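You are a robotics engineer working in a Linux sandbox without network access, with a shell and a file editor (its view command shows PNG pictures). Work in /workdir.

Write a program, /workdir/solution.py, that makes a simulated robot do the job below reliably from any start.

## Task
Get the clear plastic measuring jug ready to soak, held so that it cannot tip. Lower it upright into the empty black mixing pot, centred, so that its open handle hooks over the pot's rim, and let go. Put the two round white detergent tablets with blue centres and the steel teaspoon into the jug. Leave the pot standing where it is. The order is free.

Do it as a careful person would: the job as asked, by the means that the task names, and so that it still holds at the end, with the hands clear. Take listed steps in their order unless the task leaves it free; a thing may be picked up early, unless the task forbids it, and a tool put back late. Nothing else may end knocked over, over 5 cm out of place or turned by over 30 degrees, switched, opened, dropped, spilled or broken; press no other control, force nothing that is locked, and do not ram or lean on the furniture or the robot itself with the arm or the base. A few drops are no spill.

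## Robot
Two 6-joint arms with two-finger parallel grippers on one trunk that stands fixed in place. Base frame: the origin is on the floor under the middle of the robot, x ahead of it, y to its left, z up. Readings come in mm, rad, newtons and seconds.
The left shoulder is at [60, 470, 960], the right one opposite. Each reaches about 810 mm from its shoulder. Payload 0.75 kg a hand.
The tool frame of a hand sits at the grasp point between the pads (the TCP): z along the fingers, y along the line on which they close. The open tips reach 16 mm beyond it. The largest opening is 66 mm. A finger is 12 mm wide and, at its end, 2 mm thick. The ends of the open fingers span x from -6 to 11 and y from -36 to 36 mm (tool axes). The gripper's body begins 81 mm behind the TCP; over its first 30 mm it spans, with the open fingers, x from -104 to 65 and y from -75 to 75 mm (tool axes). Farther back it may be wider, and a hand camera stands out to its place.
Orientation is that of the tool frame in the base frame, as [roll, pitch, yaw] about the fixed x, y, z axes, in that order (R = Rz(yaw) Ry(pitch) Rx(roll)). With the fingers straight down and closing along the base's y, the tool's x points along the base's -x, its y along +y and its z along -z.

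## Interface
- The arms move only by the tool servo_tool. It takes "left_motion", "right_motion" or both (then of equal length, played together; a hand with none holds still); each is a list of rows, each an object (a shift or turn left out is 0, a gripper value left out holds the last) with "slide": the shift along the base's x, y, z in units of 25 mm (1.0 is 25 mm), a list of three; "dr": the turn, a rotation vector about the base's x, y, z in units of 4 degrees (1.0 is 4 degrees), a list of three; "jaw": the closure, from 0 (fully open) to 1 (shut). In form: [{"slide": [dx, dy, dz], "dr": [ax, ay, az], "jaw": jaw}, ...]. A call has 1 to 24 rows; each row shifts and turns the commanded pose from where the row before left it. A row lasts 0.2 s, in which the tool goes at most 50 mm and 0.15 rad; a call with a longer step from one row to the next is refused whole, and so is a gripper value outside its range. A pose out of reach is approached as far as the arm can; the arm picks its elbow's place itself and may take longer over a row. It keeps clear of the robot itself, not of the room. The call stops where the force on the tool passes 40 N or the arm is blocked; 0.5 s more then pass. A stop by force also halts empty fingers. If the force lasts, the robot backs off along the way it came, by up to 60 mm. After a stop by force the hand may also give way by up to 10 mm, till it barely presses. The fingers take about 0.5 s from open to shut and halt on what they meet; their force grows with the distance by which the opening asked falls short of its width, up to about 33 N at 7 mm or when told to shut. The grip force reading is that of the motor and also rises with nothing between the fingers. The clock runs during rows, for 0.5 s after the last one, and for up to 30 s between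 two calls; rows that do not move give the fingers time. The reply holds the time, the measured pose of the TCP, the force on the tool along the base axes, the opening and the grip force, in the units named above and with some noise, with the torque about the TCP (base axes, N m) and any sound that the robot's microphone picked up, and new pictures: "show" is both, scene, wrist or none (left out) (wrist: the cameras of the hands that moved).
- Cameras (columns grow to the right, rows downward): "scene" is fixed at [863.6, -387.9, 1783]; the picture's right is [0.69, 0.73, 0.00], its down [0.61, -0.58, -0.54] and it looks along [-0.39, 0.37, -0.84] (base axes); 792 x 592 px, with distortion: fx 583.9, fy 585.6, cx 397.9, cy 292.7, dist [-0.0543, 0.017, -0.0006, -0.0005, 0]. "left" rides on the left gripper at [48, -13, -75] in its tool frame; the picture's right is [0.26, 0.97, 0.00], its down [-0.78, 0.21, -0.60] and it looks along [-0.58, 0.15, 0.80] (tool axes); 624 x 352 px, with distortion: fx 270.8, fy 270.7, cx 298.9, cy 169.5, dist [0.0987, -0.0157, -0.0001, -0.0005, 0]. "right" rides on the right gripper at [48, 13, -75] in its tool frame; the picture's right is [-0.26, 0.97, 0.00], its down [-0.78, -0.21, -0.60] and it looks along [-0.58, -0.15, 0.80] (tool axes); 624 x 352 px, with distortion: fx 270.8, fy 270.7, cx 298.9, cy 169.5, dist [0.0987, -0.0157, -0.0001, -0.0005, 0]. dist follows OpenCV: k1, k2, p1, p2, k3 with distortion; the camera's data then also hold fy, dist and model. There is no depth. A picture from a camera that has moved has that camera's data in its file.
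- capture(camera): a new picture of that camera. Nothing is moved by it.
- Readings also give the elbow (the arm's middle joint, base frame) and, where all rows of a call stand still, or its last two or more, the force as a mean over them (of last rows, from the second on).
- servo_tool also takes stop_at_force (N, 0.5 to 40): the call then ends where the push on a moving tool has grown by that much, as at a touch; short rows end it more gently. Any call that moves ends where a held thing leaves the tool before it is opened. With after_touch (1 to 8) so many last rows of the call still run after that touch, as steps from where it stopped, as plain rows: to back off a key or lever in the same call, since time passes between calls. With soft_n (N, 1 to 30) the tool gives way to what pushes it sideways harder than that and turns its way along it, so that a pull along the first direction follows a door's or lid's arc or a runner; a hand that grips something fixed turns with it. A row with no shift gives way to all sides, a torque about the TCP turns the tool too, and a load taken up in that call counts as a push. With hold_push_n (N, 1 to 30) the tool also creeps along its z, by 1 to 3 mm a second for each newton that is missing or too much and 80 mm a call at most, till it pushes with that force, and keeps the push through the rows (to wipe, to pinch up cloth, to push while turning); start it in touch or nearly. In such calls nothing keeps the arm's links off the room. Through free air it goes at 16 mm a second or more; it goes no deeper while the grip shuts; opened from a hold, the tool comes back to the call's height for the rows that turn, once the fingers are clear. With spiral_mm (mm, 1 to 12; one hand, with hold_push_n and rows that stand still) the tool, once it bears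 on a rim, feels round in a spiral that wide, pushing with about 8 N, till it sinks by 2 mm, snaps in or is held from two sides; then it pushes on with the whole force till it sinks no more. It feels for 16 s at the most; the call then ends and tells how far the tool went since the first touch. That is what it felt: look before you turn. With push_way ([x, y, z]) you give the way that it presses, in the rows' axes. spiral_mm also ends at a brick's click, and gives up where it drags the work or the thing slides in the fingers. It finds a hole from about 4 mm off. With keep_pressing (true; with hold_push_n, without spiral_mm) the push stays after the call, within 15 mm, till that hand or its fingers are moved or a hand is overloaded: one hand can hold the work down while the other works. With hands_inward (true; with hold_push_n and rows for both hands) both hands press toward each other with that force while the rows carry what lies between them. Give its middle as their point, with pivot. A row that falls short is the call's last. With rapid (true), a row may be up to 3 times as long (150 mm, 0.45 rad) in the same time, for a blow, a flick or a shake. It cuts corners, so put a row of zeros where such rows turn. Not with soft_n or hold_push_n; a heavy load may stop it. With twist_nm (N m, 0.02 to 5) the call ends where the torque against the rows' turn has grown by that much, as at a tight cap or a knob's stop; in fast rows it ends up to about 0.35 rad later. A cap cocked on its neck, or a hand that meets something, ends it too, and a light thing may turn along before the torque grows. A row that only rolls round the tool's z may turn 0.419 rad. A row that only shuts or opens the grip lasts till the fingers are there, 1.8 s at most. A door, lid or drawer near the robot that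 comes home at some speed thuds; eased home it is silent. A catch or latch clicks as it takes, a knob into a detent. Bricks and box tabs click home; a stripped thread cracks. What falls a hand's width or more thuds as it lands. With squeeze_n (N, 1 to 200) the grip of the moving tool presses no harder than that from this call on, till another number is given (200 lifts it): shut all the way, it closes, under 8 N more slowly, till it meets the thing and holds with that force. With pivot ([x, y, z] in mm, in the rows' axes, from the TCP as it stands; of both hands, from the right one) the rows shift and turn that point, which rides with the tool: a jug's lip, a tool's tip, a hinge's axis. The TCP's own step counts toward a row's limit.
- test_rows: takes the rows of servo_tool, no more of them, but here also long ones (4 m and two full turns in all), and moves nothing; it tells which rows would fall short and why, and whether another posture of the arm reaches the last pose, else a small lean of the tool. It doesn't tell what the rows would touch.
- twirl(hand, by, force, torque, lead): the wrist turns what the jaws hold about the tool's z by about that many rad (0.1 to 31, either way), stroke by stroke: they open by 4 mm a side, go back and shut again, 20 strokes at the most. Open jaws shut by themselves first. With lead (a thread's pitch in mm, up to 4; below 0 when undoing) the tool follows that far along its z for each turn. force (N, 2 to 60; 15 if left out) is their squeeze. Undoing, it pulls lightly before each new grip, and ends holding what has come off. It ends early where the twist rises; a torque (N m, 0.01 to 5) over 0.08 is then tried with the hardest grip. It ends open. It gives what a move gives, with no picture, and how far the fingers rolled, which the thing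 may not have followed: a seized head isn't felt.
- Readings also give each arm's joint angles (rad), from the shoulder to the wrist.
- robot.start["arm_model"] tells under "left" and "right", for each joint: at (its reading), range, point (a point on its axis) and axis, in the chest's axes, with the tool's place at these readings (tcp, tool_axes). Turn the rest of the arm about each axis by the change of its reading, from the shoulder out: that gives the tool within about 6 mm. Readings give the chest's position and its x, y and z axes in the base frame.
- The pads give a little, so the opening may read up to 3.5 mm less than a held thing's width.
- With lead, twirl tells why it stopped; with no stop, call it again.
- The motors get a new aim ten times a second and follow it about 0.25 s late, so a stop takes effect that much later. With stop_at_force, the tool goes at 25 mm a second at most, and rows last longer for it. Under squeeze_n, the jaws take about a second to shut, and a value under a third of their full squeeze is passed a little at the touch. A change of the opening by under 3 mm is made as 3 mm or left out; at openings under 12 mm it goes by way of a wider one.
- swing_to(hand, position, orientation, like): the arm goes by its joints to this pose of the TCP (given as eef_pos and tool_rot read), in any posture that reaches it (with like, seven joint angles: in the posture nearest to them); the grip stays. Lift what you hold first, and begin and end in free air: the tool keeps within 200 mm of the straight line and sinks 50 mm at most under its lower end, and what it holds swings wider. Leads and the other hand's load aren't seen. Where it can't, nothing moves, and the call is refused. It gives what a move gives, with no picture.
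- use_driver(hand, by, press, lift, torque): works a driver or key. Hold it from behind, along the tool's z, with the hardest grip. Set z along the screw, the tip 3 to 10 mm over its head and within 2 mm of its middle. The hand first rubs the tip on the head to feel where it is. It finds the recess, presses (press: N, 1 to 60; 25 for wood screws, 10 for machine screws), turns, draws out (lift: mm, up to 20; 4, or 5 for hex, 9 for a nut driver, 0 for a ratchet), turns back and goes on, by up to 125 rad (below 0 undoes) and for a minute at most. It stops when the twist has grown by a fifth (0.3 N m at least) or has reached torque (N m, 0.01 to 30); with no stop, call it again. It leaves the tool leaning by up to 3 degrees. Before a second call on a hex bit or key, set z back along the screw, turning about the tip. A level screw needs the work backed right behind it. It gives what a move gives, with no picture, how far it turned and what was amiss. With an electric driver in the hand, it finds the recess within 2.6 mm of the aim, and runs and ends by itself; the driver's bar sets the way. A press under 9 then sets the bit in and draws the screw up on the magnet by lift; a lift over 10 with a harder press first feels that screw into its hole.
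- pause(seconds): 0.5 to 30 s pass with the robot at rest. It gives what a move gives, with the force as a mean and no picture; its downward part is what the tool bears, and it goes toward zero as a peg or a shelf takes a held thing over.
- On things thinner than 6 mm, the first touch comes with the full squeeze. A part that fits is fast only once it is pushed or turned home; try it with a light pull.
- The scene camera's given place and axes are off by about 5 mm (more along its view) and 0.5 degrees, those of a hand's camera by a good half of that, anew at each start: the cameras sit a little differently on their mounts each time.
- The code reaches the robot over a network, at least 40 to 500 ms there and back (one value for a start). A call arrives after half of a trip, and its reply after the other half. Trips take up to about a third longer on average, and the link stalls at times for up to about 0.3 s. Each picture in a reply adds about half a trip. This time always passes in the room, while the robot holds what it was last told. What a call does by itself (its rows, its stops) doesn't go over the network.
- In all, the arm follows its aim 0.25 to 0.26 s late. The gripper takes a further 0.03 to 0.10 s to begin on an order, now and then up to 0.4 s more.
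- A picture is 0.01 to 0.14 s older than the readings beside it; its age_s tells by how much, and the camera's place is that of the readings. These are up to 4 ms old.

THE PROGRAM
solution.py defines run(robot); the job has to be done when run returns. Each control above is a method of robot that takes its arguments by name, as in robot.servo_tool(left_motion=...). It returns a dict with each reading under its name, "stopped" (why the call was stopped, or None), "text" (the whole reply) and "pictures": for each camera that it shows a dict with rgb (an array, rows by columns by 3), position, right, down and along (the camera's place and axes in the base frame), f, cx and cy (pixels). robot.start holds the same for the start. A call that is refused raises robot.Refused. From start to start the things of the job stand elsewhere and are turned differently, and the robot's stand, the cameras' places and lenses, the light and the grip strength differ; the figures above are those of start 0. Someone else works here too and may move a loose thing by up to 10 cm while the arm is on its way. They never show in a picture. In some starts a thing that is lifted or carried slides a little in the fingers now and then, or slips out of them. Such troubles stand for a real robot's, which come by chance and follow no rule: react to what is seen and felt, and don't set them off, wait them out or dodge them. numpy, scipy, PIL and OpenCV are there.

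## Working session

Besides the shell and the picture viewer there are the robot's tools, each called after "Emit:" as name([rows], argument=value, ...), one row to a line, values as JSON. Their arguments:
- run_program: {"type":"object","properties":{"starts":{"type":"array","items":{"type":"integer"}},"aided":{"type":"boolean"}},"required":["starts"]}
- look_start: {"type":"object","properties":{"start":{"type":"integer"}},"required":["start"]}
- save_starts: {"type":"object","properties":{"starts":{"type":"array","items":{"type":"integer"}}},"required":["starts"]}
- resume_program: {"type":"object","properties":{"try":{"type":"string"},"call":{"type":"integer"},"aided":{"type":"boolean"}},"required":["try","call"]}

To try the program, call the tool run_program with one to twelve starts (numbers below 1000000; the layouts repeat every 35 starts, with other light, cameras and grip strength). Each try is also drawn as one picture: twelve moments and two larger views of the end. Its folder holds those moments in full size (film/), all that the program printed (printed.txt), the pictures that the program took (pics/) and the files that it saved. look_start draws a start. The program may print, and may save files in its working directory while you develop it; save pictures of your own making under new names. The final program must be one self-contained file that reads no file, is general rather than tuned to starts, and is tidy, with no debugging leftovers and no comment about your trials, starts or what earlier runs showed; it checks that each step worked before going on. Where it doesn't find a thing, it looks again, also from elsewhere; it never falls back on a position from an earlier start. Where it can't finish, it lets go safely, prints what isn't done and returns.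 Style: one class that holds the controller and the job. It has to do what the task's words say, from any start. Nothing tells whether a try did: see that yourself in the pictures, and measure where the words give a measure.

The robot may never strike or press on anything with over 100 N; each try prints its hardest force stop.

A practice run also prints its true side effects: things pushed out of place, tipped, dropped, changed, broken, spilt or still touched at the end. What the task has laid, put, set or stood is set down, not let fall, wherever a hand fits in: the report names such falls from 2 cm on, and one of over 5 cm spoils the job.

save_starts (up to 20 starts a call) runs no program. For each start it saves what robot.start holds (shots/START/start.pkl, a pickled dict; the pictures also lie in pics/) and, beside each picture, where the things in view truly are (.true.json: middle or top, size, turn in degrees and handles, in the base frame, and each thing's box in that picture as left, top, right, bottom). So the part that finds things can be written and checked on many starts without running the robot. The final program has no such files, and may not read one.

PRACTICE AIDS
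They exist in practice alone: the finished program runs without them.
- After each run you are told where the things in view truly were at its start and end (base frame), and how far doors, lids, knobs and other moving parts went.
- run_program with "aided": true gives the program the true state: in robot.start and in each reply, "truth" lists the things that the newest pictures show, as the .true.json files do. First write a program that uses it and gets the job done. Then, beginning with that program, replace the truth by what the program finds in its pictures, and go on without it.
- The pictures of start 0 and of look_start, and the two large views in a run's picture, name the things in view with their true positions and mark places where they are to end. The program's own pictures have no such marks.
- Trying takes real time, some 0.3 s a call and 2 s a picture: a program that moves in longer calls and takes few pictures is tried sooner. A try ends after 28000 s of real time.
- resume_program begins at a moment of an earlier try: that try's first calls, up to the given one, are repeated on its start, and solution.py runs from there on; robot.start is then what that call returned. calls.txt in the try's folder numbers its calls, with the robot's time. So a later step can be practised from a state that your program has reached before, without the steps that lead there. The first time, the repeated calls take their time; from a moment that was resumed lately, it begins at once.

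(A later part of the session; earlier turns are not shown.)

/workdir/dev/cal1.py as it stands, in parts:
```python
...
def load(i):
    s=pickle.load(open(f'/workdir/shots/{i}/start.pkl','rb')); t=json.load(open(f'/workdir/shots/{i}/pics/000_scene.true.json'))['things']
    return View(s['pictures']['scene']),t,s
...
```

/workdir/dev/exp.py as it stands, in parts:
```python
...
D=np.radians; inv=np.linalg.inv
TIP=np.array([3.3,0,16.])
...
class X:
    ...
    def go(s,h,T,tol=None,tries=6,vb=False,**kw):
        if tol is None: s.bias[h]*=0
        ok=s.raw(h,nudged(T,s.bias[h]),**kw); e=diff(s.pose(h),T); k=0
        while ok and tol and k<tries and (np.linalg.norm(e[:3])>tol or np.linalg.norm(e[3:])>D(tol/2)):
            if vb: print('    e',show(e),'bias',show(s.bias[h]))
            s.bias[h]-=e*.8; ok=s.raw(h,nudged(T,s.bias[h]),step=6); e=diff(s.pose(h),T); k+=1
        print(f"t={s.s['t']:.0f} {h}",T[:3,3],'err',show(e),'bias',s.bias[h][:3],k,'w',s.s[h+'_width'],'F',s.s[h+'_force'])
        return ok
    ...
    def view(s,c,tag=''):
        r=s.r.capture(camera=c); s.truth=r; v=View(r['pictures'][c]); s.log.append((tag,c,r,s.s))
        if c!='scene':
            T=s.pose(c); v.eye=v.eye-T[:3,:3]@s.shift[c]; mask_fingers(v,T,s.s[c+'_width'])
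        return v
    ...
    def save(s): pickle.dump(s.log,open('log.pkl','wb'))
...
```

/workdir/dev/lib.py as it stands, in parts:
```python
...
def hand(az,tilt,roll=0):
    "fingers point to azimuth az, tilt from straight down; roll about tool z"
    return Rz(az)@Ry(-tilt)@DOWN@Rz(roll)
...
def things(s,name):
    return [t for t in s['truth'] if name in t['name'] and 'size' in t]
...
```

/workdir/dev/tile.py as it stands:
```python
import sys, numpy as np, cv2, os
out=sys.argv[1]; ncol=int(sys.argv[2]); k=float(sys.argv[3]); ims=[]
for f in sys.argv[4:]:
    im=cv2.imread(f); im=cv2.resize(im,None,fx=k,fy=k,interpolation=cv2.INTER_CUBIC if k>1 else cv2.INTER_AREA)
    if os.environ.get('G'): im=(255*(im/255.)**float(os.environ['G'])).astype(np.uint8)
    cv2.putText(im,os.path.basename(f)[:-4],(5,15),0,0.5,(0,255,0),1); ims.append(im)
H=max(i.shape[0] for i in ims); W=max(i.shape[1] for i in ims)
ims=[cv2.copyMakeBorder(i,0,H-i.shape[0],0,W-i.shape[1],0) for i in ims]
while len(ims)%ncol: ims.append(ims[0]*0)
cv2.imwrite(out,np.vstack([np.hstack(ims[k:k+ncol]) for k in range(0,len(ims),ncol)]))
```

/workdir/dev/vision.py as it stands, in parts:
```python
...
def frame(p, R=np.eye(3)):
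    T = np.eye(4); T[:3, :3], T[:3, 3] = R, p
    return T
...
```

```bash
cd /workdir; python - <<'EOF'
import numpy as np
np.set_printoptions(precision=1,suppress=True,linewidth=200)
for s in range(3):
    d=np.load(f'runs/010_start{s}/fr.npy')
    print('start',s)
    for i,r in enumerate(d):
        if s==0 or i%30 in (5,17,24,25,26,27,28,29): print(i,(r[0]*1e3).round(),'q',r[6:12]*1e3,'lag',(r[:6]-r[6:12])*1e3,r[12:])
EOF
```

```text
start 0
0 6.0 q [ 4.7 -6.2 22.8  6.6 -1.5 12. ] lag [  1.3  12.2 -16.8   5.4  13.5   0. ] [-4.6 -3.1 -1.9]
1 12.0 q [ 9.2  4.4 22.4 20.8 16.  17.5] lag [  2.8   7.6 -10.4   3.2   8.    6.5] [-7.  -3.7 -2.1]
2 18.0 q [13.8  8.9 24.9 35.2 21.8 32.4] lag [ 4.2  9.1 -6.9  0.8 14.2  3.6] [3.4 1.  5.2]
3 24.0 q [19.8 21.4 27.2 44.6 40.1 40.2] lag [ 4.2  2.6 -3.2  3.4  7.9  7.8] [-2.2 -2.5  3.4]
4 30.0 q [27.  21.8 37.6 53.5 47.3 60.3] lag [ 3.   8.2 -7.6  6.5 12.7 -0.3] [3.  0.8 5.5]
5 36.0 q [34.4 32.  40.5 65.  63.6 68.8] lag [ 1.6  4.  -4.5  7.   8.4  3.2] [-1.4 -0.7  1.3]
6 30.0 q [31.6 31.3 41.9 62.7 53.5 63.9] lag [ -1.6  -1.3 -11.9  -2.7   6.5  -3.9] [7.1 4.3 6.4]
7 24.0 q [23.8 31.2 41.7 52.2 42.  45.2] lag [  0.2  -7.2 -17.7  -4.2   6.    2.8] [3.8 1.9 1.6]
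8 18.0 q [20.2 31.6 40.2 38.1 32.2 42.5] lag [ -2.2 -13.6 -22.2  -2.1   3.8  -6.5] [-4.9 -1.2 -6.5]
9 12.0 q [14.6 31.8 30.2 30.1 22.2 24. ] lag [ -2.6 -19.8 -18.2  -6.1   1.8  -0. ] [-5.2 -1.6 -7.5]
10 6.0 q [ 8.7 31.  21.7 13.3 13.3 16.8] lag [ -2.7 -25.  -15.7  -1.3  -1.3  -4.8] [-4.1 -0.9 -7.4]
11 0.0 q [ 2.7 24.9 19.1  3.  -7.7 -1.3] lag [ -2.7 -24.9 -19.1  -3.    7.7   1.3] [ 7.2  3.4 -1.8]
12 -6.0 q [ -5.5  21.4  17.3  -8.7 -12.5  -9.4] lag [ -0.5 -27.4 -23.3  -3.3   0.5  -2.6] [-1.1  0.4 -7.9]
13 -12.0 q [-10.4  18.7   6.5 -24.  -22.8 -26.3] lag [ -1.6 -30.7 -18.5   0.   -1.2   2.3] [-0.1  0.7 -7.1]
14 -18.0 q [-18.    8.8   4.9 -37.9 -38.3 -35.2] lag [ -0.  -26.8 -22.9   1.9   2.3  -0.8] [ 0.6  1.1 -6.7]
15 -24.0 q [-25.3   2.   -1.8 -43.  -49.6 -54. ] lag [  1.3 -26.  -22.2  -5.    1.6   6. ] [ 0.6 -0.3 -7.3]
16 -30.0 q [-31.1  -3.5  -4.4 -56.1 -66.3 -61.1] lag [  1.1 -26.5 -25.6  -3.9   6.3   1.1] [ 0.8  0.2 -6.5]
17 -36.0 q [-38.2  -6.2 -15.8 -67.5 -73.5 -70.9] lag [  2.2 -29.8 -20.2  -4.5   1.5  -1.1] [ 0.4  0.3 -6.5]
18 -30.0 q [-32.7  -7.6 -17.6 -66.8 -74.2 -62.7] lag [  2.7 -22.4 -12.4   6.8  14.2   2.7] [14.3  4.9  5.3]
19 -24.0 q [-30.2  -7.2 -18.8 -46.2 -58.1 -58. ] lag [  6.2 -16.8  -5.2  -1.8  10.1  10. ] [11.1  3.4  5.9]
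20 -18.0 q [-19.6  -6.7 -13.5 -40.  -46.7 -35.4] lag [  1.6 -11.3  -4.5   4.   10.7  -0.6] [8.1 3.3 6. ]
21 -12.0 q [-17.   -7.7  -2.2 -22.3 -39.9 -31.6] lag [ 5.  -4.3 -9.8 -1.7 15.9  7.6] [7.8 3.3 5.8]
22 -6.0 q [ -9.   -7.1   5.5 -18.3 -30.4 -10.4] lag [  3.    1.1 -11.5   6.3  18.4  -1.6] [5.8 2.3 7.2]
23 0.0 q [ -2.6  -3.1   7.6  -4.9 -10.2  -2.5] lag [ 2.6  3.1 -7.6  4.9 10.2  2.5] [-3.  -1.7  1.1]
24 36.0 q [31.1 29.3 41.3 69.2 60.4 66. ] lag [ 4.9  6.7 -5.3  2.8 11.6  6. ] [2.7 0.  4.8]
25 -36.0 q [-30.5  -1.4 -18.2 -71.2 -75.9 -67. ] lag [ -5.5 -34.6 -17.8  -0.8   3.9  -5. ] [ 0.4  0.7 -6.6]
26 36.0 q [35.5 30.4 36.9 65.1 60.4 72.3] lag [ 0.5  5.6 -0.9  6.9 11.6 -0.3] [3.1 1.1 5.9]
27 0.0 q [ 2.1 27.6 22.2  2.3 -1.4  3. ] lag [ -2.1 -27.6 -22.2  -2.3   1.4  -3. ] [-0.4 -0.4 -7.6]
28 -36.0 q [-30.8 -11.1 -11.3 -65.6 -71.  -71.7] lag [ -5.2 -24.9 -24.7  -6.4  -1.   -0.3] [-0.5  1.1 -7. ]
29 0.0 q [ -3.8 -11.5   0.3  -3.   -4.4  -0.6] lag [ 3.8 11.5 -0.3  3.   4.4  0.6] [2.9 0.1 5.6]
30 6.0 q [ 6.6 21.4 15.   4.4  5.8  5.6] lag [ -0.6 -15.4  -9.    7.6   6.2   6.4] [-0.1 -0.1 -5.8]
31 12.0 q [ 9.  21.2 14.2 21.2 16.5 23. ] lag [ 3.  -9.2 -2.2  2.8  7.5  1. ] [10.1 -0.4  4.7]
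32 18.0 q [12.  20.8 19.4 35.6 25.1 29.7] lag [ 6.  -2.8 -1.4  0.4 10.9  6.3] [ 7.  -0.7  4.9]
33 24.0 q [19.4 20.9 23.8 46.2 35.9 41.3] lag [ 4.6  3.1  0.2  1.8 12.1  6.7] [ 2.9 -0.9  5.6]
34 30.0 q [29.4 22.6 29.9 54.4 51.1 55.6] lag [0.6 7.4 0.1 5.6 8.9 4.4] [3.  0.6 5.5]
35 36.0 q [36.4 28.1 37.9 64.7 63.1 74.5] lag [-0.4  7.9 -1.9  7.3  8.9 -2.5] [ 2.9 -0.5  5.2]
36 30.0 q [36.1 26.8 41.4 61.1 60.7 64.3] lag [ -6.1   3.2 -11.4  -1.1  -0.7  -4.3] [-9.9  0.  -4.7]
37 24.0 q [23.6 25.9 41.3 49.6 45.9 48.7] lag [  0.4  -1.9 -17.3  -1.6   2.1  -0.7] [-8.  -0.6 -5.2]
38 18.0 q [18.9 26.1 37.1 37.4 31.9 34.1] lag [ -0.9  -8.1 -19.1  -1.4   4.1   1.9] [-7.6  0.4 -8.3]
39 12.0 q [11.6 26.3 27.9 25.7 20.4 26.4] lag [  0.4 -14.3 -15.9  -1.7   3.6  -2.4] [-5.7  0.7 -8.5]
40 6.0 q [ 3.9 26.9 20.8 15.6 11.4  8.9] lag [  2.1 -20.9 -14.8  -3.6   0.6   3.1] [-0.7  0.1 -6.1]
41 0.0 q [ 0.2 25.3 15.   1.6 -0.1 -0.1] lag [ -0.2 -25.3 -15.   -1.6   0.1   0.1] [ 0.6  1.2 -7.5]
42 -6.0 q [ -6.1  18.5   9.6  -6.2 -13.8  -7.3] lag [  0.1 -24.5 -15.6  -5.8   1.8  -4.7] [-0.9  0.  -7.3]
43 -12.0 q [-14.2  13.8   3.3 -18.4 -24.3 -26.9] lag [  2.2 -25.8 -15.3  -5.6   0.3   2.9] [ 1.1 -0.2 -6.7]
44 -18.0 q [-20.2  10.7  -6.4 -30.9 -35.2 -36. ] lag [  2.2 -28.7 -11.6  -5.1  -0.8  -0. ] [ 2.7  0.9 -5.3]
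45 -24.0 q [-24.8   2.   -8.2 -42.  -51.7 -50.9] lag [  0.8 -26.  -15.8  -6.    3.7   2.9] [ 0.1  0.9 -6. ]
46 -30.0 q [-29.8  -1.5 -18.7 -53.2 -59.9 -62.2] lag [ -0.2 -28.5 -11.3  -6.8  -0.1   2.2] [-0.2  0.5 -7. ]
47 -36.0 q [-31.6  -6.2 -25.8 -66.9 -72.4 -67.1] lag [ -4.4 -29.8 -10.2  -5.1   0.4  -4.9] [-0.8  1.  -7.1]
48 -30.0 q [-33.4  -6.4 -27.5 -61.9 -70.1 -66.6] lag [  3.4 -23.6  -2.5   1.9  10.1   6.6] [11.4 -0.8  2.4]
49 -24.0 q [-23.6  -5.9 -29.8 -50.8 -50.4 -45.4] lag [ -0.4 -18.1   5.8   2.8   2.4  -2.6] [ 5.2 -0.6  0.7]
50 -18.0 q [-18.5  -6.3 -25.8 -42.7 -42.2 -36.1] lag [  0.5 -11.7   7.8   6.7   6.2   0.1] [ 9.3 -1.2  7.1]
51 -12.0 q [-10.7  -8.1  -9.7 -28.4 -37.7 -26.2] lag [-1.3 -3.9 -2.3  4.4 13.7  2.2] [ 8.4 -0.4  6.9]
52 -6.0 q [ -3.8  -7.4  -6.1 -18.1 -23.3  -7.5] lag [-2.2  1.4  0.1  6.1 11.3 -4.5] [ 3.9 -0.6  6.5]
53 0.0 q [-1.9 -5.8 -2.5 -3.5 -9.5 -2. ] lag [1.9 5.8 2.5 3.5 9.5 2. ] [ 2.1 -0.2  5.2]
54 36.0 q [35.7 31.2 24.6 63.2 67.4 71.7] lag [ 0.3  4.8 11.4  8.8  4.6  0.3] [ 2.8 -0.3  4.9]
55 -36.0 q [-30.2  -8.9 -28.4 -67.3 -65.1 -66.3] lag [ -5.8 -27.1  -7.6  -4.7  -6.9  -5.7] [ 0.   0.2 -7. ]
56 36.0 q [34.1 18.3 46.6 63.  58.7 66.5] lag [  1.9  17.7 -10.6   9.   13.3   5.5] [ 2.8 -0.4  5.6]
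57 0.0 q [ 0.  17.6 24.4  5.5  1.2  4.4] lag [ -0.  -17.6 -24.4  -5.5  -1.2  -4.4] [-0.4  0.3 -5.9]
58 -36.0 q [-37.4 -16.9 -16.1 -65.6 -73.7 -72.6] lag [  1.4 -19.1 -19.9  -6.4   1.7   0.6] [-0.2  0.1 -8.2]
59 0.0 q [ -7.2  -8.9 -10.9  -6.7   0.1  -9.7] lag [ 7.2  8.9 10.9  6.7 -0.1  9.7] [ 2.  -1.2  6.3]
start 1
5 36.0 q [22.5 22.9 37.7 85.6 70.9 56.1] lag [ 13.5  13.1  -1.7 -13.6   1.1  15.9] [3.1 0.  6.1]
17 -36.0 q [-47.  -11.3 -24.8 -41.5 -59.4 -89.5] lag [ 11.  -24.7 -11.2 -30.5 -12.6  17.5] [ 1.8  1.6 -6.1]
24 36.0 q [24.  27.1 31.5 85.  75.6 52.4] lag [ 12.    8.9   4.5 -13.   -3.6  19.6] [2.6 0.8 5.8]
25 -36.0 q [-44.5  -5.5 -40.6 -45.5 -48.7 -87.2] lag [  8.5 -30.5   4.6 -26.5 -23.3  15.2] [ 0.2  1.  -6.2]
26 36.0 q [21.1 27.4 27.8 88.3 77.5 53.6] lag [ 14.9   8.6   8.2 -16.3  -5.5  18.4] [2.7 0.6 5.4]
27 0.0 q [-10.4  29.    0.8  25.8  19.8 -19.7] lag [ 10.4 -29.   -0.8 -25.8 -19.8  19.7] [-2.7 -0.3 -7.4]
28 -36.0 q [-47.3  -5.9 -32.8 -39.2 -56.  -94.2] lag [ 11.3 -30.1  -3.2 -32.8 -16.   22.2] [-1.1  0.4 -7.5]
29 0.0 q [-11.3  -6.  -10.2  18.7   5.8 -20.9] lag [ 11.3   6.   10.2 -18.7  -5.8  20.9] [ 3.4 -0.5  5.5]
35 36.0 q [17.6 31.2 22.1 82.5 79.2 56.7] lag [ 18.4   4.8  13.9 -10.5  -7.2  15.3] [ 0.4 -0.4  4. ]
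47 -36.0 q [-49.4  -7.4 -41.8 -50.6 -51.  -80.6] lag [ 13.4 -28.6   5.8 -21.4 -21.    8.6] [-0.1  1.  -7.8]
54 36.0 q [12.7 29.3 20.9 86.2 78.5 52.6] lag [ 23.3   6.7  15.1 -14.2  -6.5  19.4] [ 2.9 -0.9  6.3]
55 -36.0 q [-51.2  -3.6 -42.2 -47.5 -49.3 -83.2] lag [ 15.2 -32.4   6.2 -24.5 -22.7  11.2] [-0.8  0.8 -8. ]
56 36.0 q [20.4 26.2 20.7 82.6 80.1 63.6] lag [ 15.6   9.8  15.3 -10.6  -8.1   8.4] [ 2.5 -1.1  5.8]
57 0.0 q [-11.6  26.2  -3.   16.3  20.3  -7.3] lag [ 11.6 -26.2   3.  -16.3 -20.3   7.3] [ 0.2  0.5 -6.8]
58 -36.0 q [-49.2  -7.1 -39.1 -48.  -51.  -85.1] lag [ 13.2 -28.9   3.1 -24.  -21.   13.1] [-1.6 -0.1 -7.4]
59 0.0 q [-18.9  -4.7 -15.6  10.7   4.8 -17.6] lag [ 18.9   4.7  15.6 -10.7  -4.8  17.6] [ 1.8 -1.4  6.1]
start 2
5 36.0 q [34.8 28.7 42.  68.2 59.2 68.8] lag [ 1.2  7.3 -6.   3.8 12.8  3.2] [-1.7 -0.8  2.8]
17 -36.0 q [-29.9  -5.  -15.2 -70.5 -74.4 -68.6] lag [ -6.1 -31.  -20.8  -1.5   2.4  -3.4] [ 0.6  0.7 -6.7]
24 36.0 q [42.2 25.3 43.7 59.1 56.6 82. ] lag [ -6.2  10.7  -7.7  12.9  15.4 -10. ] [ 2.9 -0.3  4.3]
25 -36.0 q [-29.2  -4.5 -27.  -69.4 -63.7 -67.4] lag [ -6.8 -31.5  -9.   -2.6  -8.3  -4.6] [ 0.2  1.  -6.7]
26 36.0 q [37.3 25.5 39.9 61.4 62.5 75.1] lag [-1.3 10.5 -3.9 10.6  9.5 -3.1] [ 1.6 -0.4  4.6]
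27 0.0 q [ 7.1 25.7 22.6 -1.  -0.9  6.9] lag [ -7.1 -25.7 -22.6   1.    0.9  -6.9] [-2.   1.  -5.7]
28 -36.0 q [-25.6  -1.7 -25.1 -69.8 -69.  -62.8] lag [-10.4 -34.3 -10.9  -2.2  -3.   -9.2] [ 1.3  1.5 -6.5]
29 0.0 q [  5.2  -2.5   2.1  -5.3 -15.2   4.6] lag [-5.2  2.5 -2.1  5.3 15.2 -4.6] [2.9 0.7 4.9]
35 36.0 q [35.9 23.8 42.8 66.1 56.8 68.8] lag [ 0.1 12.2 -6.8  5.9 15.2  3.2] [ 1.1 -0.5  5. ]
47 -36.0 q [-30.5  -9.5 -21.4 -67.2 -71.5 -66.1] lag [ -5.5 -26.5 -14.6  -4.8  -0.5  -5.9] [ 1.5  2.1 -6.4]
54 36.0 q [34.1 28.2 32.3 68.1 60.5 72.7] lag [ 1.9  7.8  3.7  3.9 11.5 -0.7] [ 1.8 -0.6  4.8]
55 -36.0 q [-30.   -2.9 -33.9 -69.  -61.9 -69.5] lag [ -6.  -33.1  -2.1  -3.  -10.1  -2.5] [ 0.9  1.2 -6.5]
56 36.0 q [35.3 29.6 32.8 64.3 60.6 75.2] lag [ 0.7  6.4  3.2  7.7 11.4 -3.2] [2.9 0.2 4.5]
57 0.0 q [ 4.5 18.4 28.6  3.1 -6.8 10.5] lag [ -4.5 -18.4 -28.6  -3.1   6.8 -10.5] [ 1.3  0.4 -6.5]
58 -36.0 q [-32.9 -16.3 -11.5 -68.7 -74.9 -68.4] lag [ -3.1 -19.7 -24.5  -3.3   2.9  -3.6] [ 0.9  1.6 -7.1]
59 0.0 q [  2.2 -12.2   4.2  -8.1  -9.7   2.6] lag [-2.2 12.2 -4.2  8.1  9.7 -2.6] [ 1.8 -1.2  5.2]
```

```bash
cd /workdir; python dev/tile.py dev/m1.png 2 1.3 runs/005_start0/pics/{024,028,035,043,050,077}_left.png
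```

```text
(no output)
```

View /workdir/dev/m1.png

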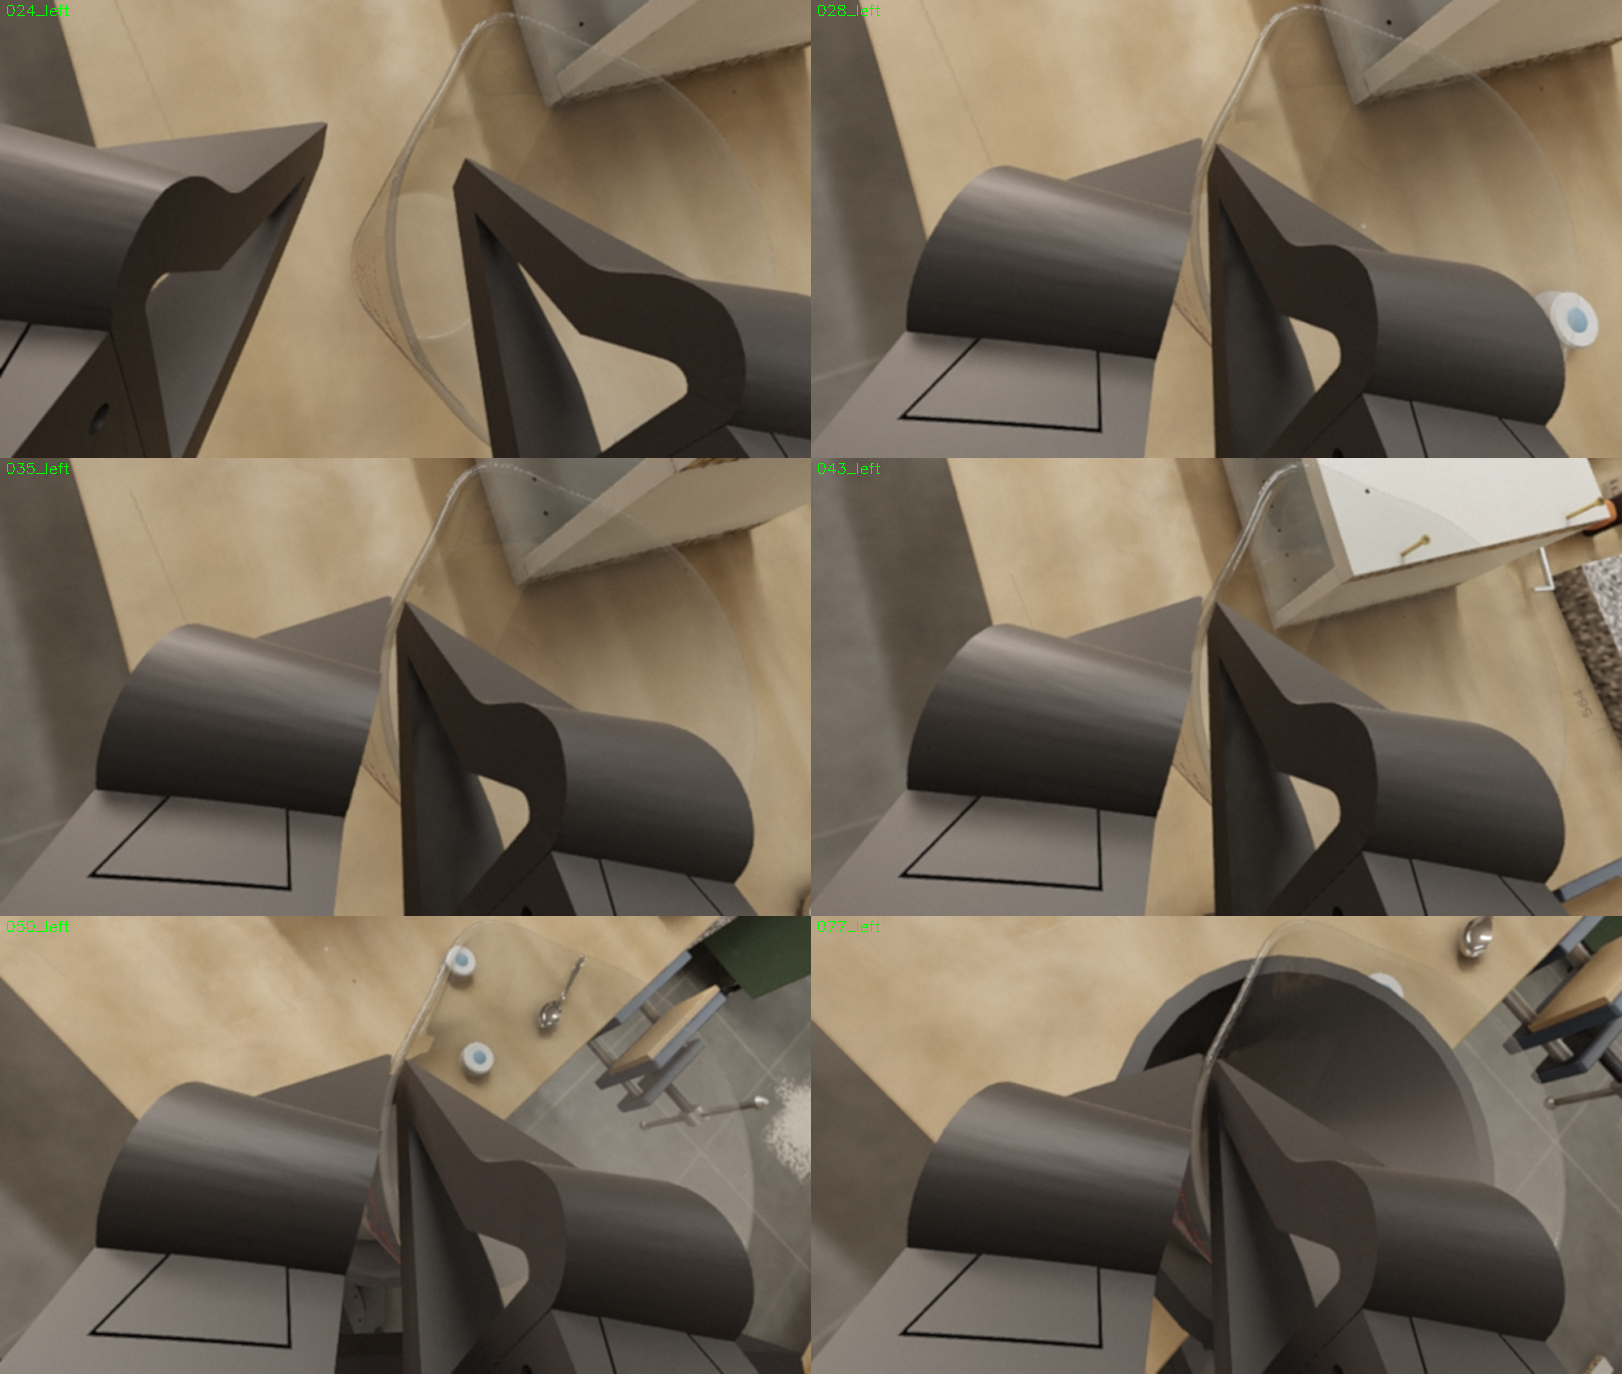

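```bash
cd /workdir
cat > solution.py <<'EOF'
import sys
sys.path.insert(0,'/workdir/dev')
from exp import *
def tip(p,R): return frame(np.array(p,float)-R@TIP,R)
def run(robot):
    b=X(robot); h='right'
    c=np.array(things(b.s,'teaspoon')[0]['centre']); print(things(b.s,'teaspoon'))
    az=np.arctan2(c[1]+470,c[0]-60); out=np.array([np.cos(az),np.sin(az),0])
    for tilt,roll,back,z in ((5,0,60,110),(5,0,20,40),(20,0,50,20),(40,0,50,12),(45,0,30,10),(40,0,90,60),(30,80,20,40),(30,-80,20,40)):
        R=hand(az,D(tilt),D(roll)); b.go(h,tip([*(c-out*back)[:2],860+z],R)); b.view(h)
    b.go(h,tip([*(c-out*100)[:2],1000],R))
    b.save()
EOF
```

```text
(no output)
```

Emit:
run_program(starts=[4], aided=true)

```text
start 4: the program ran to its end; ended at 21 s after 17 calls; force stops 1, the hardest at 47 N; side effects: none; picture: runs/011_start4/film.png
truly, at the start (base frame, mm): measuring jug middle [584.0, 136.0, 932.0], turned 130.0 degrees; mixing pot middle [404.0, 38.0, 927.0], turned 75.0 degrees; detergent tablet middle [643.0, -92.0, 868.0], turned 45.0 degrees; detergent tablet middle [569.0, -74.0, 868.0], turned -48.0 degrees; teaspoon middle [570.0, -195.0, 867.0], turned 125.0 degrees
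truly, at the end (base frame, mm): measuring jug middle [584.0, 136.0, 932.0], turned 130.0 degrees; mixing pot middle [404.0, 38.0, 927.0], turned 75.0 degrees; detergent tablet middle [643.0, -92.0, 868.0], turned 45.0 degrees; detergent tablet middle [569.0, -74.0, 868.0], turned -48.0 degrees; teaspoon middle [570.0, -195.0, 867.0], turned 125.0 degrees; vice jaw middle [618.0, -457.0, 813.0], slid to -2.0 (shut -2.0, open 55.0); vice handle middle [533.0, -542.0, 777.0], turned to 0.0 degrees (shut 0.0, open 4900.0); front right carcass screw middle [756.0, 91.0, 1023.0], slid to 0.0 (shut -1.0, open 23.0)
truly, parts that move: vice jaw slides from -2 (shut) to 55 (open) mm: -2 at the start, -2 to -2 on the way, -2 at the end; vice handle turns from 0 (shut) to 4900 (open) degrees: 0 at the start, 0 to 0 on the way, 0 at the end; front right carcass screw slides from -1 (shut) to 23 (open) mm: 0 at the start, 0 to 0 on the way, 0 at the end; back right carcass screw slides from -1 (shut) to 23 (open) mm: 0 at the start, 0 to 0 on the way, 0 at the end; sealant gun rod slides from -1 (shut) to 70 (open) mm: -0 at the start, -0 to -0 on the way, -0 at the end
mount left [ 3.8 -0.9 -4.4] 0.7625347595518823
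mount right [ 2.  -1.2  1.2] 0.7949583269349497
[{'name': 'teaspoon', 'centre': [570.0, -195.0, 867.0], 'size': [140.0, 29.0, 14.0], 'yaw': 125.0, 'tilt': 0, 'foot_top_z': [860.0, 874.0], 'handles': [[581.0, -211.0, 867.0]]}]
t=4 right [ 518.9 -222.6  986.2] err [-2.  -2.8 -3.6 -0.1  0.5 -0.2] bias [0. 0. 0.] 0 w 66.0 F [-21.2, -11.5, -6.7]
t=5 right [ 554.1 -203.6  916.2] err [-5.  -3.6 -3.3 -0.4  1.  -0.1] bias [0. 0. 0.] 0 w 66.0 F [-22.2, -12.7, -2.4]
t=7 right [ 523.9 -219.9  896.2] err [ -3.2  -1.8 -19.7  -1.1   1.9  -0. ] bias [0. 0. 0.] 0 w 66.0 F [18.8, 10.8, -2.5]
t=8 right [ 519.2 -222.4  886.4] err [ -4.1   0.  -11.5  -0.5   1.7  -0.2] bias [0. 0. 0.] 0 w 65.8 F [7.4, 6.0, 2.2]
STOP stopped in row 1 (right hand): the force on the tool passed its limit at 47 N (the readings are from after the stop); the commanded pose is now the measured one
t=9 right [ 535.7 -213.5  883.6] err [-18.2  -8.2  -6.8  -0.2   4.8  -2.6] bias [0. 0. 0.] 0 w 65.8 F [-7.5, -4.5, 4.2]
t=10 right [ 484.  -241.4  934.4] err [ 3.5  3.3 -6.7 -0.5  0.4  0.8] bias [0. 0. 0.] 0 w 66.0 F [13.3, 7.6, -5.3]
t=14 right [ 547.3 -210.9  914.1] err [-0.4  0.1  1.8 -1.7 -0.1  0.6] bias [0. 0. 0.] 0 w 66.0 F [-16.6, -8.2, -1.0]
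t=19 right [ 544.2 -205.2  914.1] err [ 0.9 -2.2  1.8  0.2  1.5  0.7] bias [0. 0. 0.] 0 w 66.0 F [-12.1, -7.1, 0.1]
t=21 right [ 473.8 -243.2 1014.1] err [ 7.1  2.  -7.4 -0.4  2.   0.9] bias [0. 0. 0.] 0 w 66.0 F [15.0, 7.4, 1.2]
```

```bash
cd /workdir; ls runs/011_start4/pics/*right.png; python dev/tile.py dev/m1.png 2 1.3 $(ls runs/011_start4/pics/*right.png | tail -8)
```

```text
runs/011_start4/pics/000_right.png
runs/011_start4/pics/002_right.png
runs/011_start4/pics/005_right.png
runs/011_start4/pics/007_right.png
runs/011_start4/pics/009_right.png
runs/011_start4/pics/011_right.png
runs/011_start4/pics/014_right.png
runs/011_start4/pics/016_right.png
runs/011_start4/pics/019_right.png
```

View /workdir/dev/m1.png

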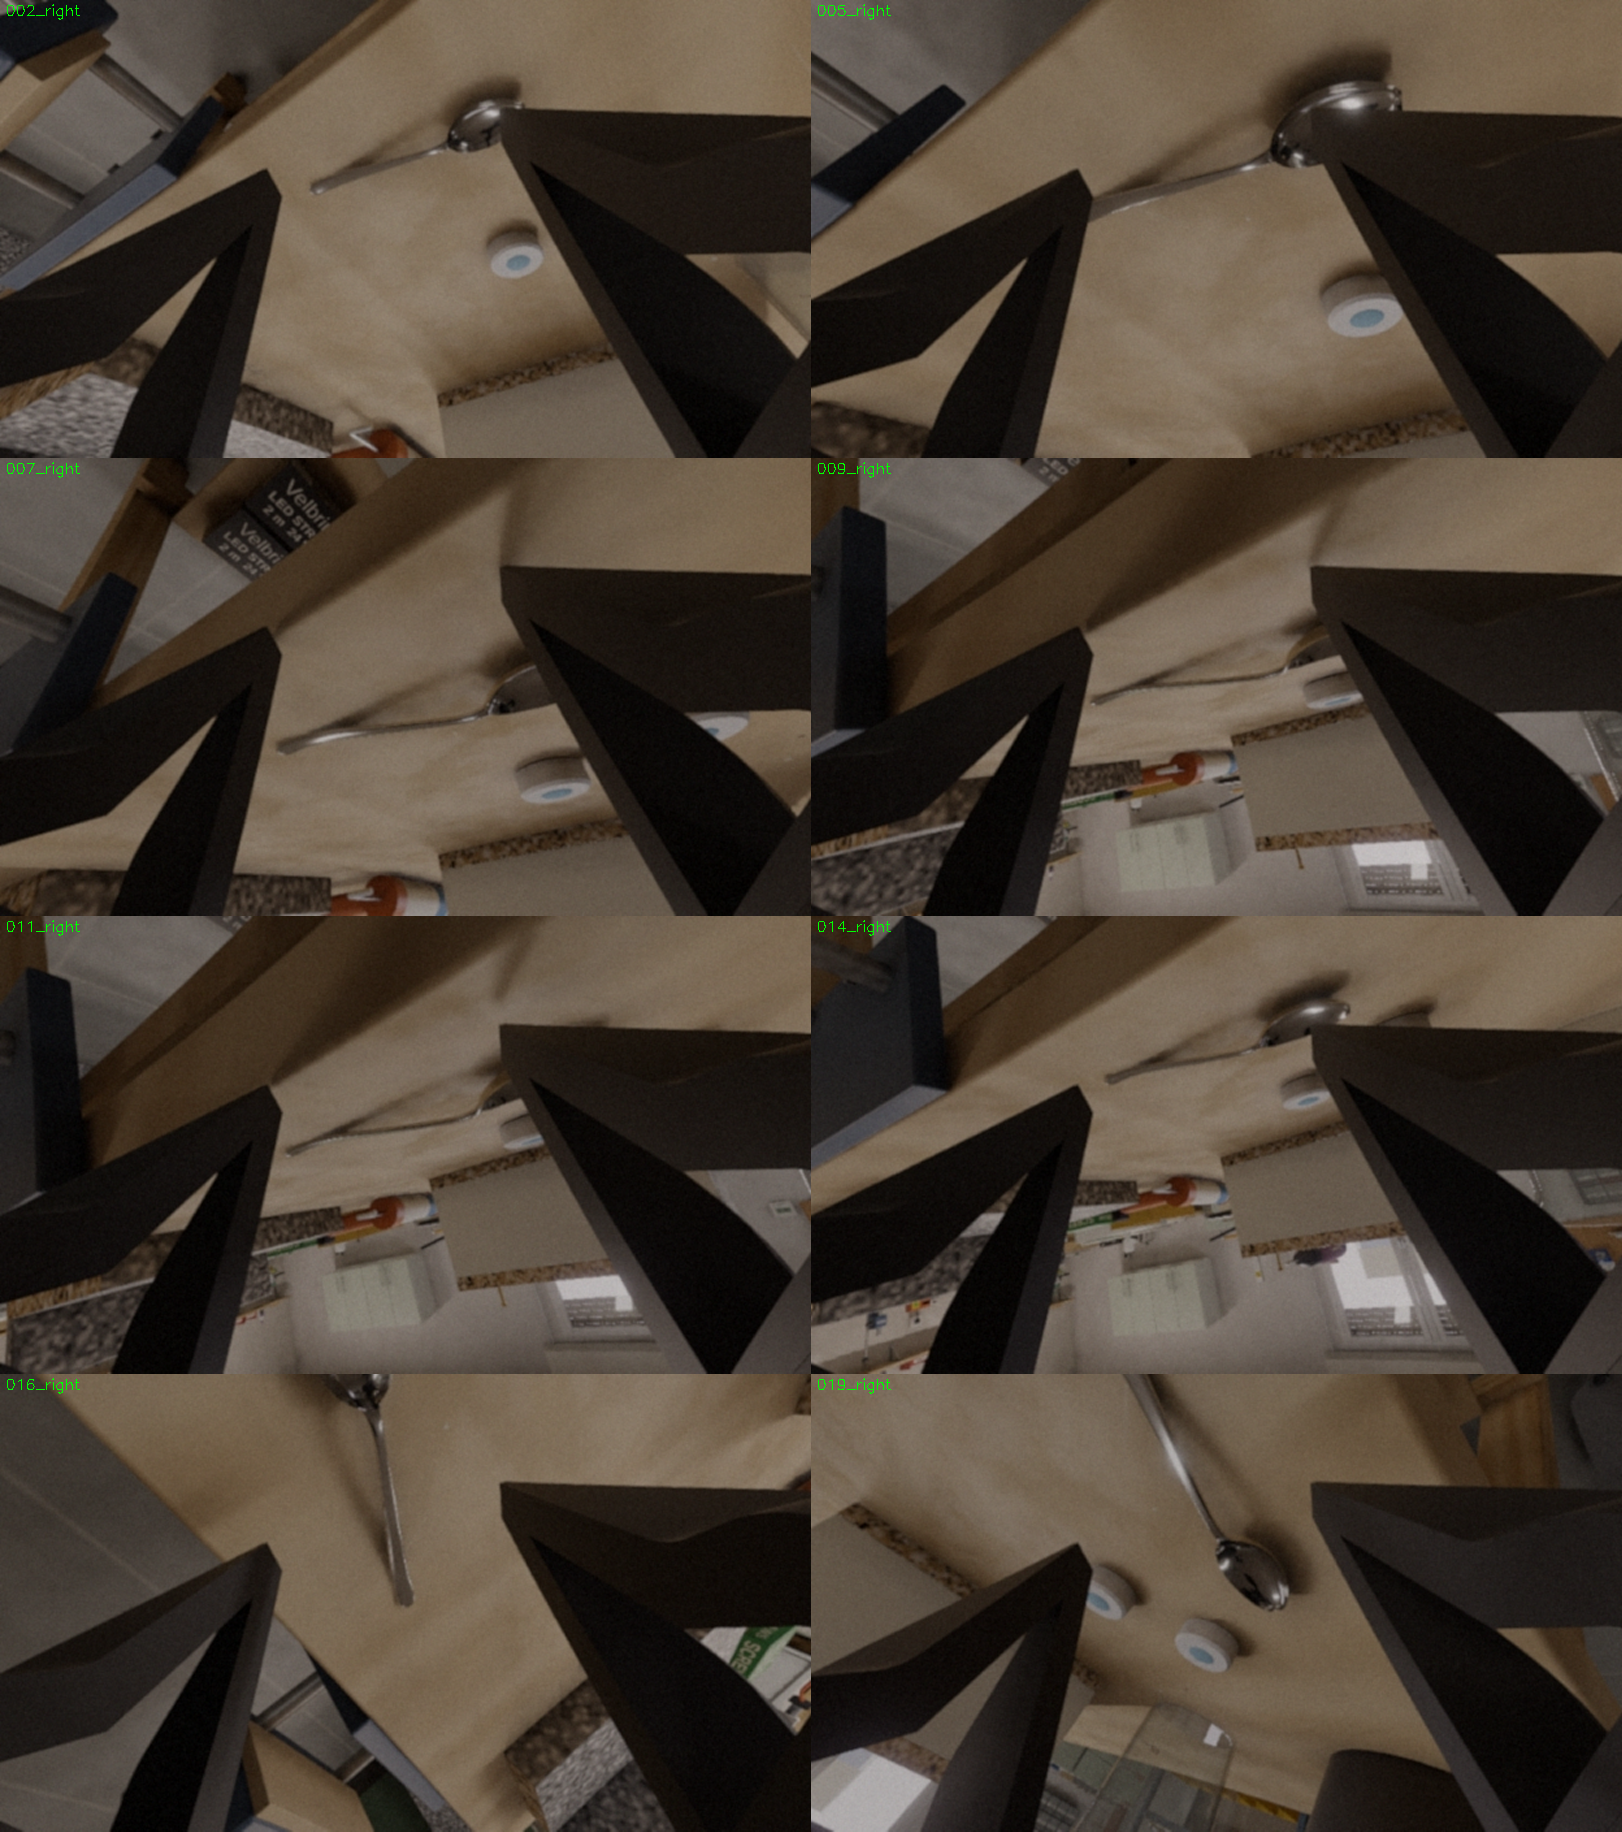

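```bash
cd /workdir; cat dev/calib.py; cat dev/cal4.py; python - <<'EOF'
import cv2,numpy as np
ims=[]
for n,(x0,y0,x1,y1) in (('002',(220,50,420,170)),('019',(220,0,420,200)),('016',(220,0,420,200)),('007',(200,130,440,250)),('011',(200,100,440,220)),('014',(200,40,440,160))):
    im=cv2.imread(f'runs/011_start4/pics/{n}_right.png')[y0:y1,x0:x1]; im=cv2.resize(im,None,fx=3.4,fy=3.4,interpolation=cv2.INTER_CUBIC); im=np.uint8(255*(im/255.)**.6)
    c=np.zeros((680,820,3),np.uint8); c[:im.shape[0],:im.shape[1]]=im; ims.append(c)
cv2.imwrite('dev/m1.png',np.vstack([np.hstack(ims[1:3]),np.hstack([ims[0],ims[3]])[:410],np.hstack(ims[4:])[:410]]))
EOF
```

```text
import sys; sys.path.insert(0,'/workdir/dev')
import pickle, json, time, inspect
from vision import *
from lib import jugaxis, rpy
np.set_printoptions(precision=2,suppress=True,linewidth=200)
def calibrate(make,par,items,iters=8,reaches=(3,2,2,1.4,1.4,1,1,1),sig=5.):
    """items: dict(view,T0,spread,T,kw)"""
    par=dict(par); names=list(par); p0=dict(par)
    for reach in reaches:
        sg=np.array([sig if abs(p0[n])>1 or p0[n]==0 else .1 for n in names])
        Hs=np.diag(sg**-2.); gs=-Hs@np.array([par[n]-p0[n] for n in names]); back=[]
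        for it in items:
            v=it['view']; kw=it.get('kw',{}); sh=make(**par,**kw)
            T,q,n=fit([v],sh,it['T0'],it['spread'],start=it['T'],reaches=(reach,reach,reach)); it['T']=T; it['q']=q
            P,ac,gap,w,_=v.match(sh,T,reach); uv=v.project(P)
            slope=np.stack([dot(v.project(P+.1*e)-uv,ac)[:,0]/.1 for e in np.eye(3)],1)
            J=np.c_[slope,np.cross(P-T[:3,3],slope)]; S=[]
            for nme in names:
                d=dict(par); d[nme]+=.01
                P2=apply(T,outline(make(**d,**kw),(v.eye-T[:3,3])@T[:3,:3])[0]); S.append(dot(v.project(P2)-uv,ac)[:,0]/.01)
            S=np.array(S).T; k=w/(2*reach)**2; sp=np.asarray(it['spread'],float)+1e-9
            H0=np.diag(sp**-2); g=-H0@np.r_[T[:3,3]-it['T0'][:3,3],turn_of(T[:3,:3]@it['T0'][:3,:3].T)]+J.T@(k*gap)*1.5
            H=H0+J.T@(J*k[:,None]); B=J.T@(S*k[:,None]); Hi=np.linalg.inv(H)
            Hs+=S.T@(S*k[:,None])-B.T@Hi@B; gs+=S.T@(k*gap)*1.5-B.T@Hi@g; back.append((Hi,B,g))
        d=np.linalg.solve(Hs,gs)
        for n_,x in zip(names,d): par[n_]+=x
        for it,(Hi,B,g) in zip(items,back): it['T']=nudged(it['T'],Hi@(g-B@d))
    print({k:round(float(v),2) for k,v in par.items()},'q',np.mean([it['q'] for it in items]).round(3))
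    return par
def toolview(p,s,h):
    T=frame(s[h+'_eef_pos'],rpy(s[h+'_tool_rot'])); v=View(p); v.eye=(v.eye-T[:3,3])@T[:3,:3]; v.axes=T[:3,:3].T@v.axes; return v
def small(v):
    v.edges; v.__dict__.pop('tones',None); return v
def handview(pic,s,h,shift):
    v=View(pic); T=frame(s[h+'_eef_pos'],rpy(s[h+'_tool_rot']))
    v.eye=v.eye-T[:3,:3]@shift; mask_fingers(v,T,s[h+'_width']); return v,T
def search(v,shape,c,R,r=24,rz=12,step=2.):
    g=np.arange(-r,r+.1,step); G=np.array([[x,y,z] for x in g for y in g for z in np.arange(-rz,rz+.1,4.)])+c
    sc=v.score(shape,G,R); return frame(G[sc.argmax()],R)
def sceneview(i):
    s=pickle.load(open(f'/workdir/shots/{i}/start.pkl','rb')); t=json.load(open(f'/workdir/shots/{i}/pics/000_scene.true.json'))['things']
    return View(s['pictures']['scene']),t,s
from calib import *
log=pickle.load(open('/workdir/runs/003_start0/log.pkl','rb')); L={(t,c):r['pictures'][c] for t,c,r in log}
items=[]
for tag,c in (('a',[643,-92]),('a',[519,-119]),('b',[643,-92]),('c',[643,-92]),('d',[643,-92])):
    v=View(L[tag,'right']); c=np.r_[c,860.]
    items.append(dict(view=v,T0=frame(c),spread=[15,15,15,.04,.04,1e-4],T=search(v,tablet_shape(),c,np.eye(3),16,12,1.)))
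log=pickle.load(open('/workdir/runs/004_start0/log.pkl','rb')); L={(t,c):r['pictures'][c] for t,c,r in log if c!='read'}
for tag,c in (('j',[643,-92]),('k',[643,-92]),('l',[519,-119]),('m',[519,-119])):
    v=View(L[tag,'left']); c=np.r_[c,860.]
    items.append(dict(view=v,T0=frame(c),spread=[15,15,15,.04,.04,1e-4],T=search(v,tablet_shape(),c,np.eye(3),20,12,1.)))
par=calibrate(tablet_shape,dict(rt=17.5,rblue=8.8,zblue=16.2,rb=19.,zb=1.5,zs=14.),items,reaches=(1.4,1.4,1,1,1,1,1,1),sig=1.)
ims=[]
for it in items:
    v=it['view']; print(it['T'][:3,3]-it['T0'][:3,3],np.degrees(turn_of(it['T'][:3,:3])),round(it['q'],2))
    k=300/np.ptp(v.project(apply(it['T'],tablet_shape()[:,:3])),axis=0).max()*.8
    im=cv2.resize(v.rgb[:,:,::-1],None,fx=k,fy=k,interpolation=cv2.INTER_CUBIC); draw(v,tablet_shape(**par),it['T'],im,k=k)
    u=v.project(apply(it['T'],[0,0,8]))*k; ims.append(cv2.getRectSubPix(im,(300,300),tuple(map(float,u))))
cv2.imwrite('m1.png',np.vstack([np.hstack(ims[:4]),np.hstack(ims[4:8])]))
```

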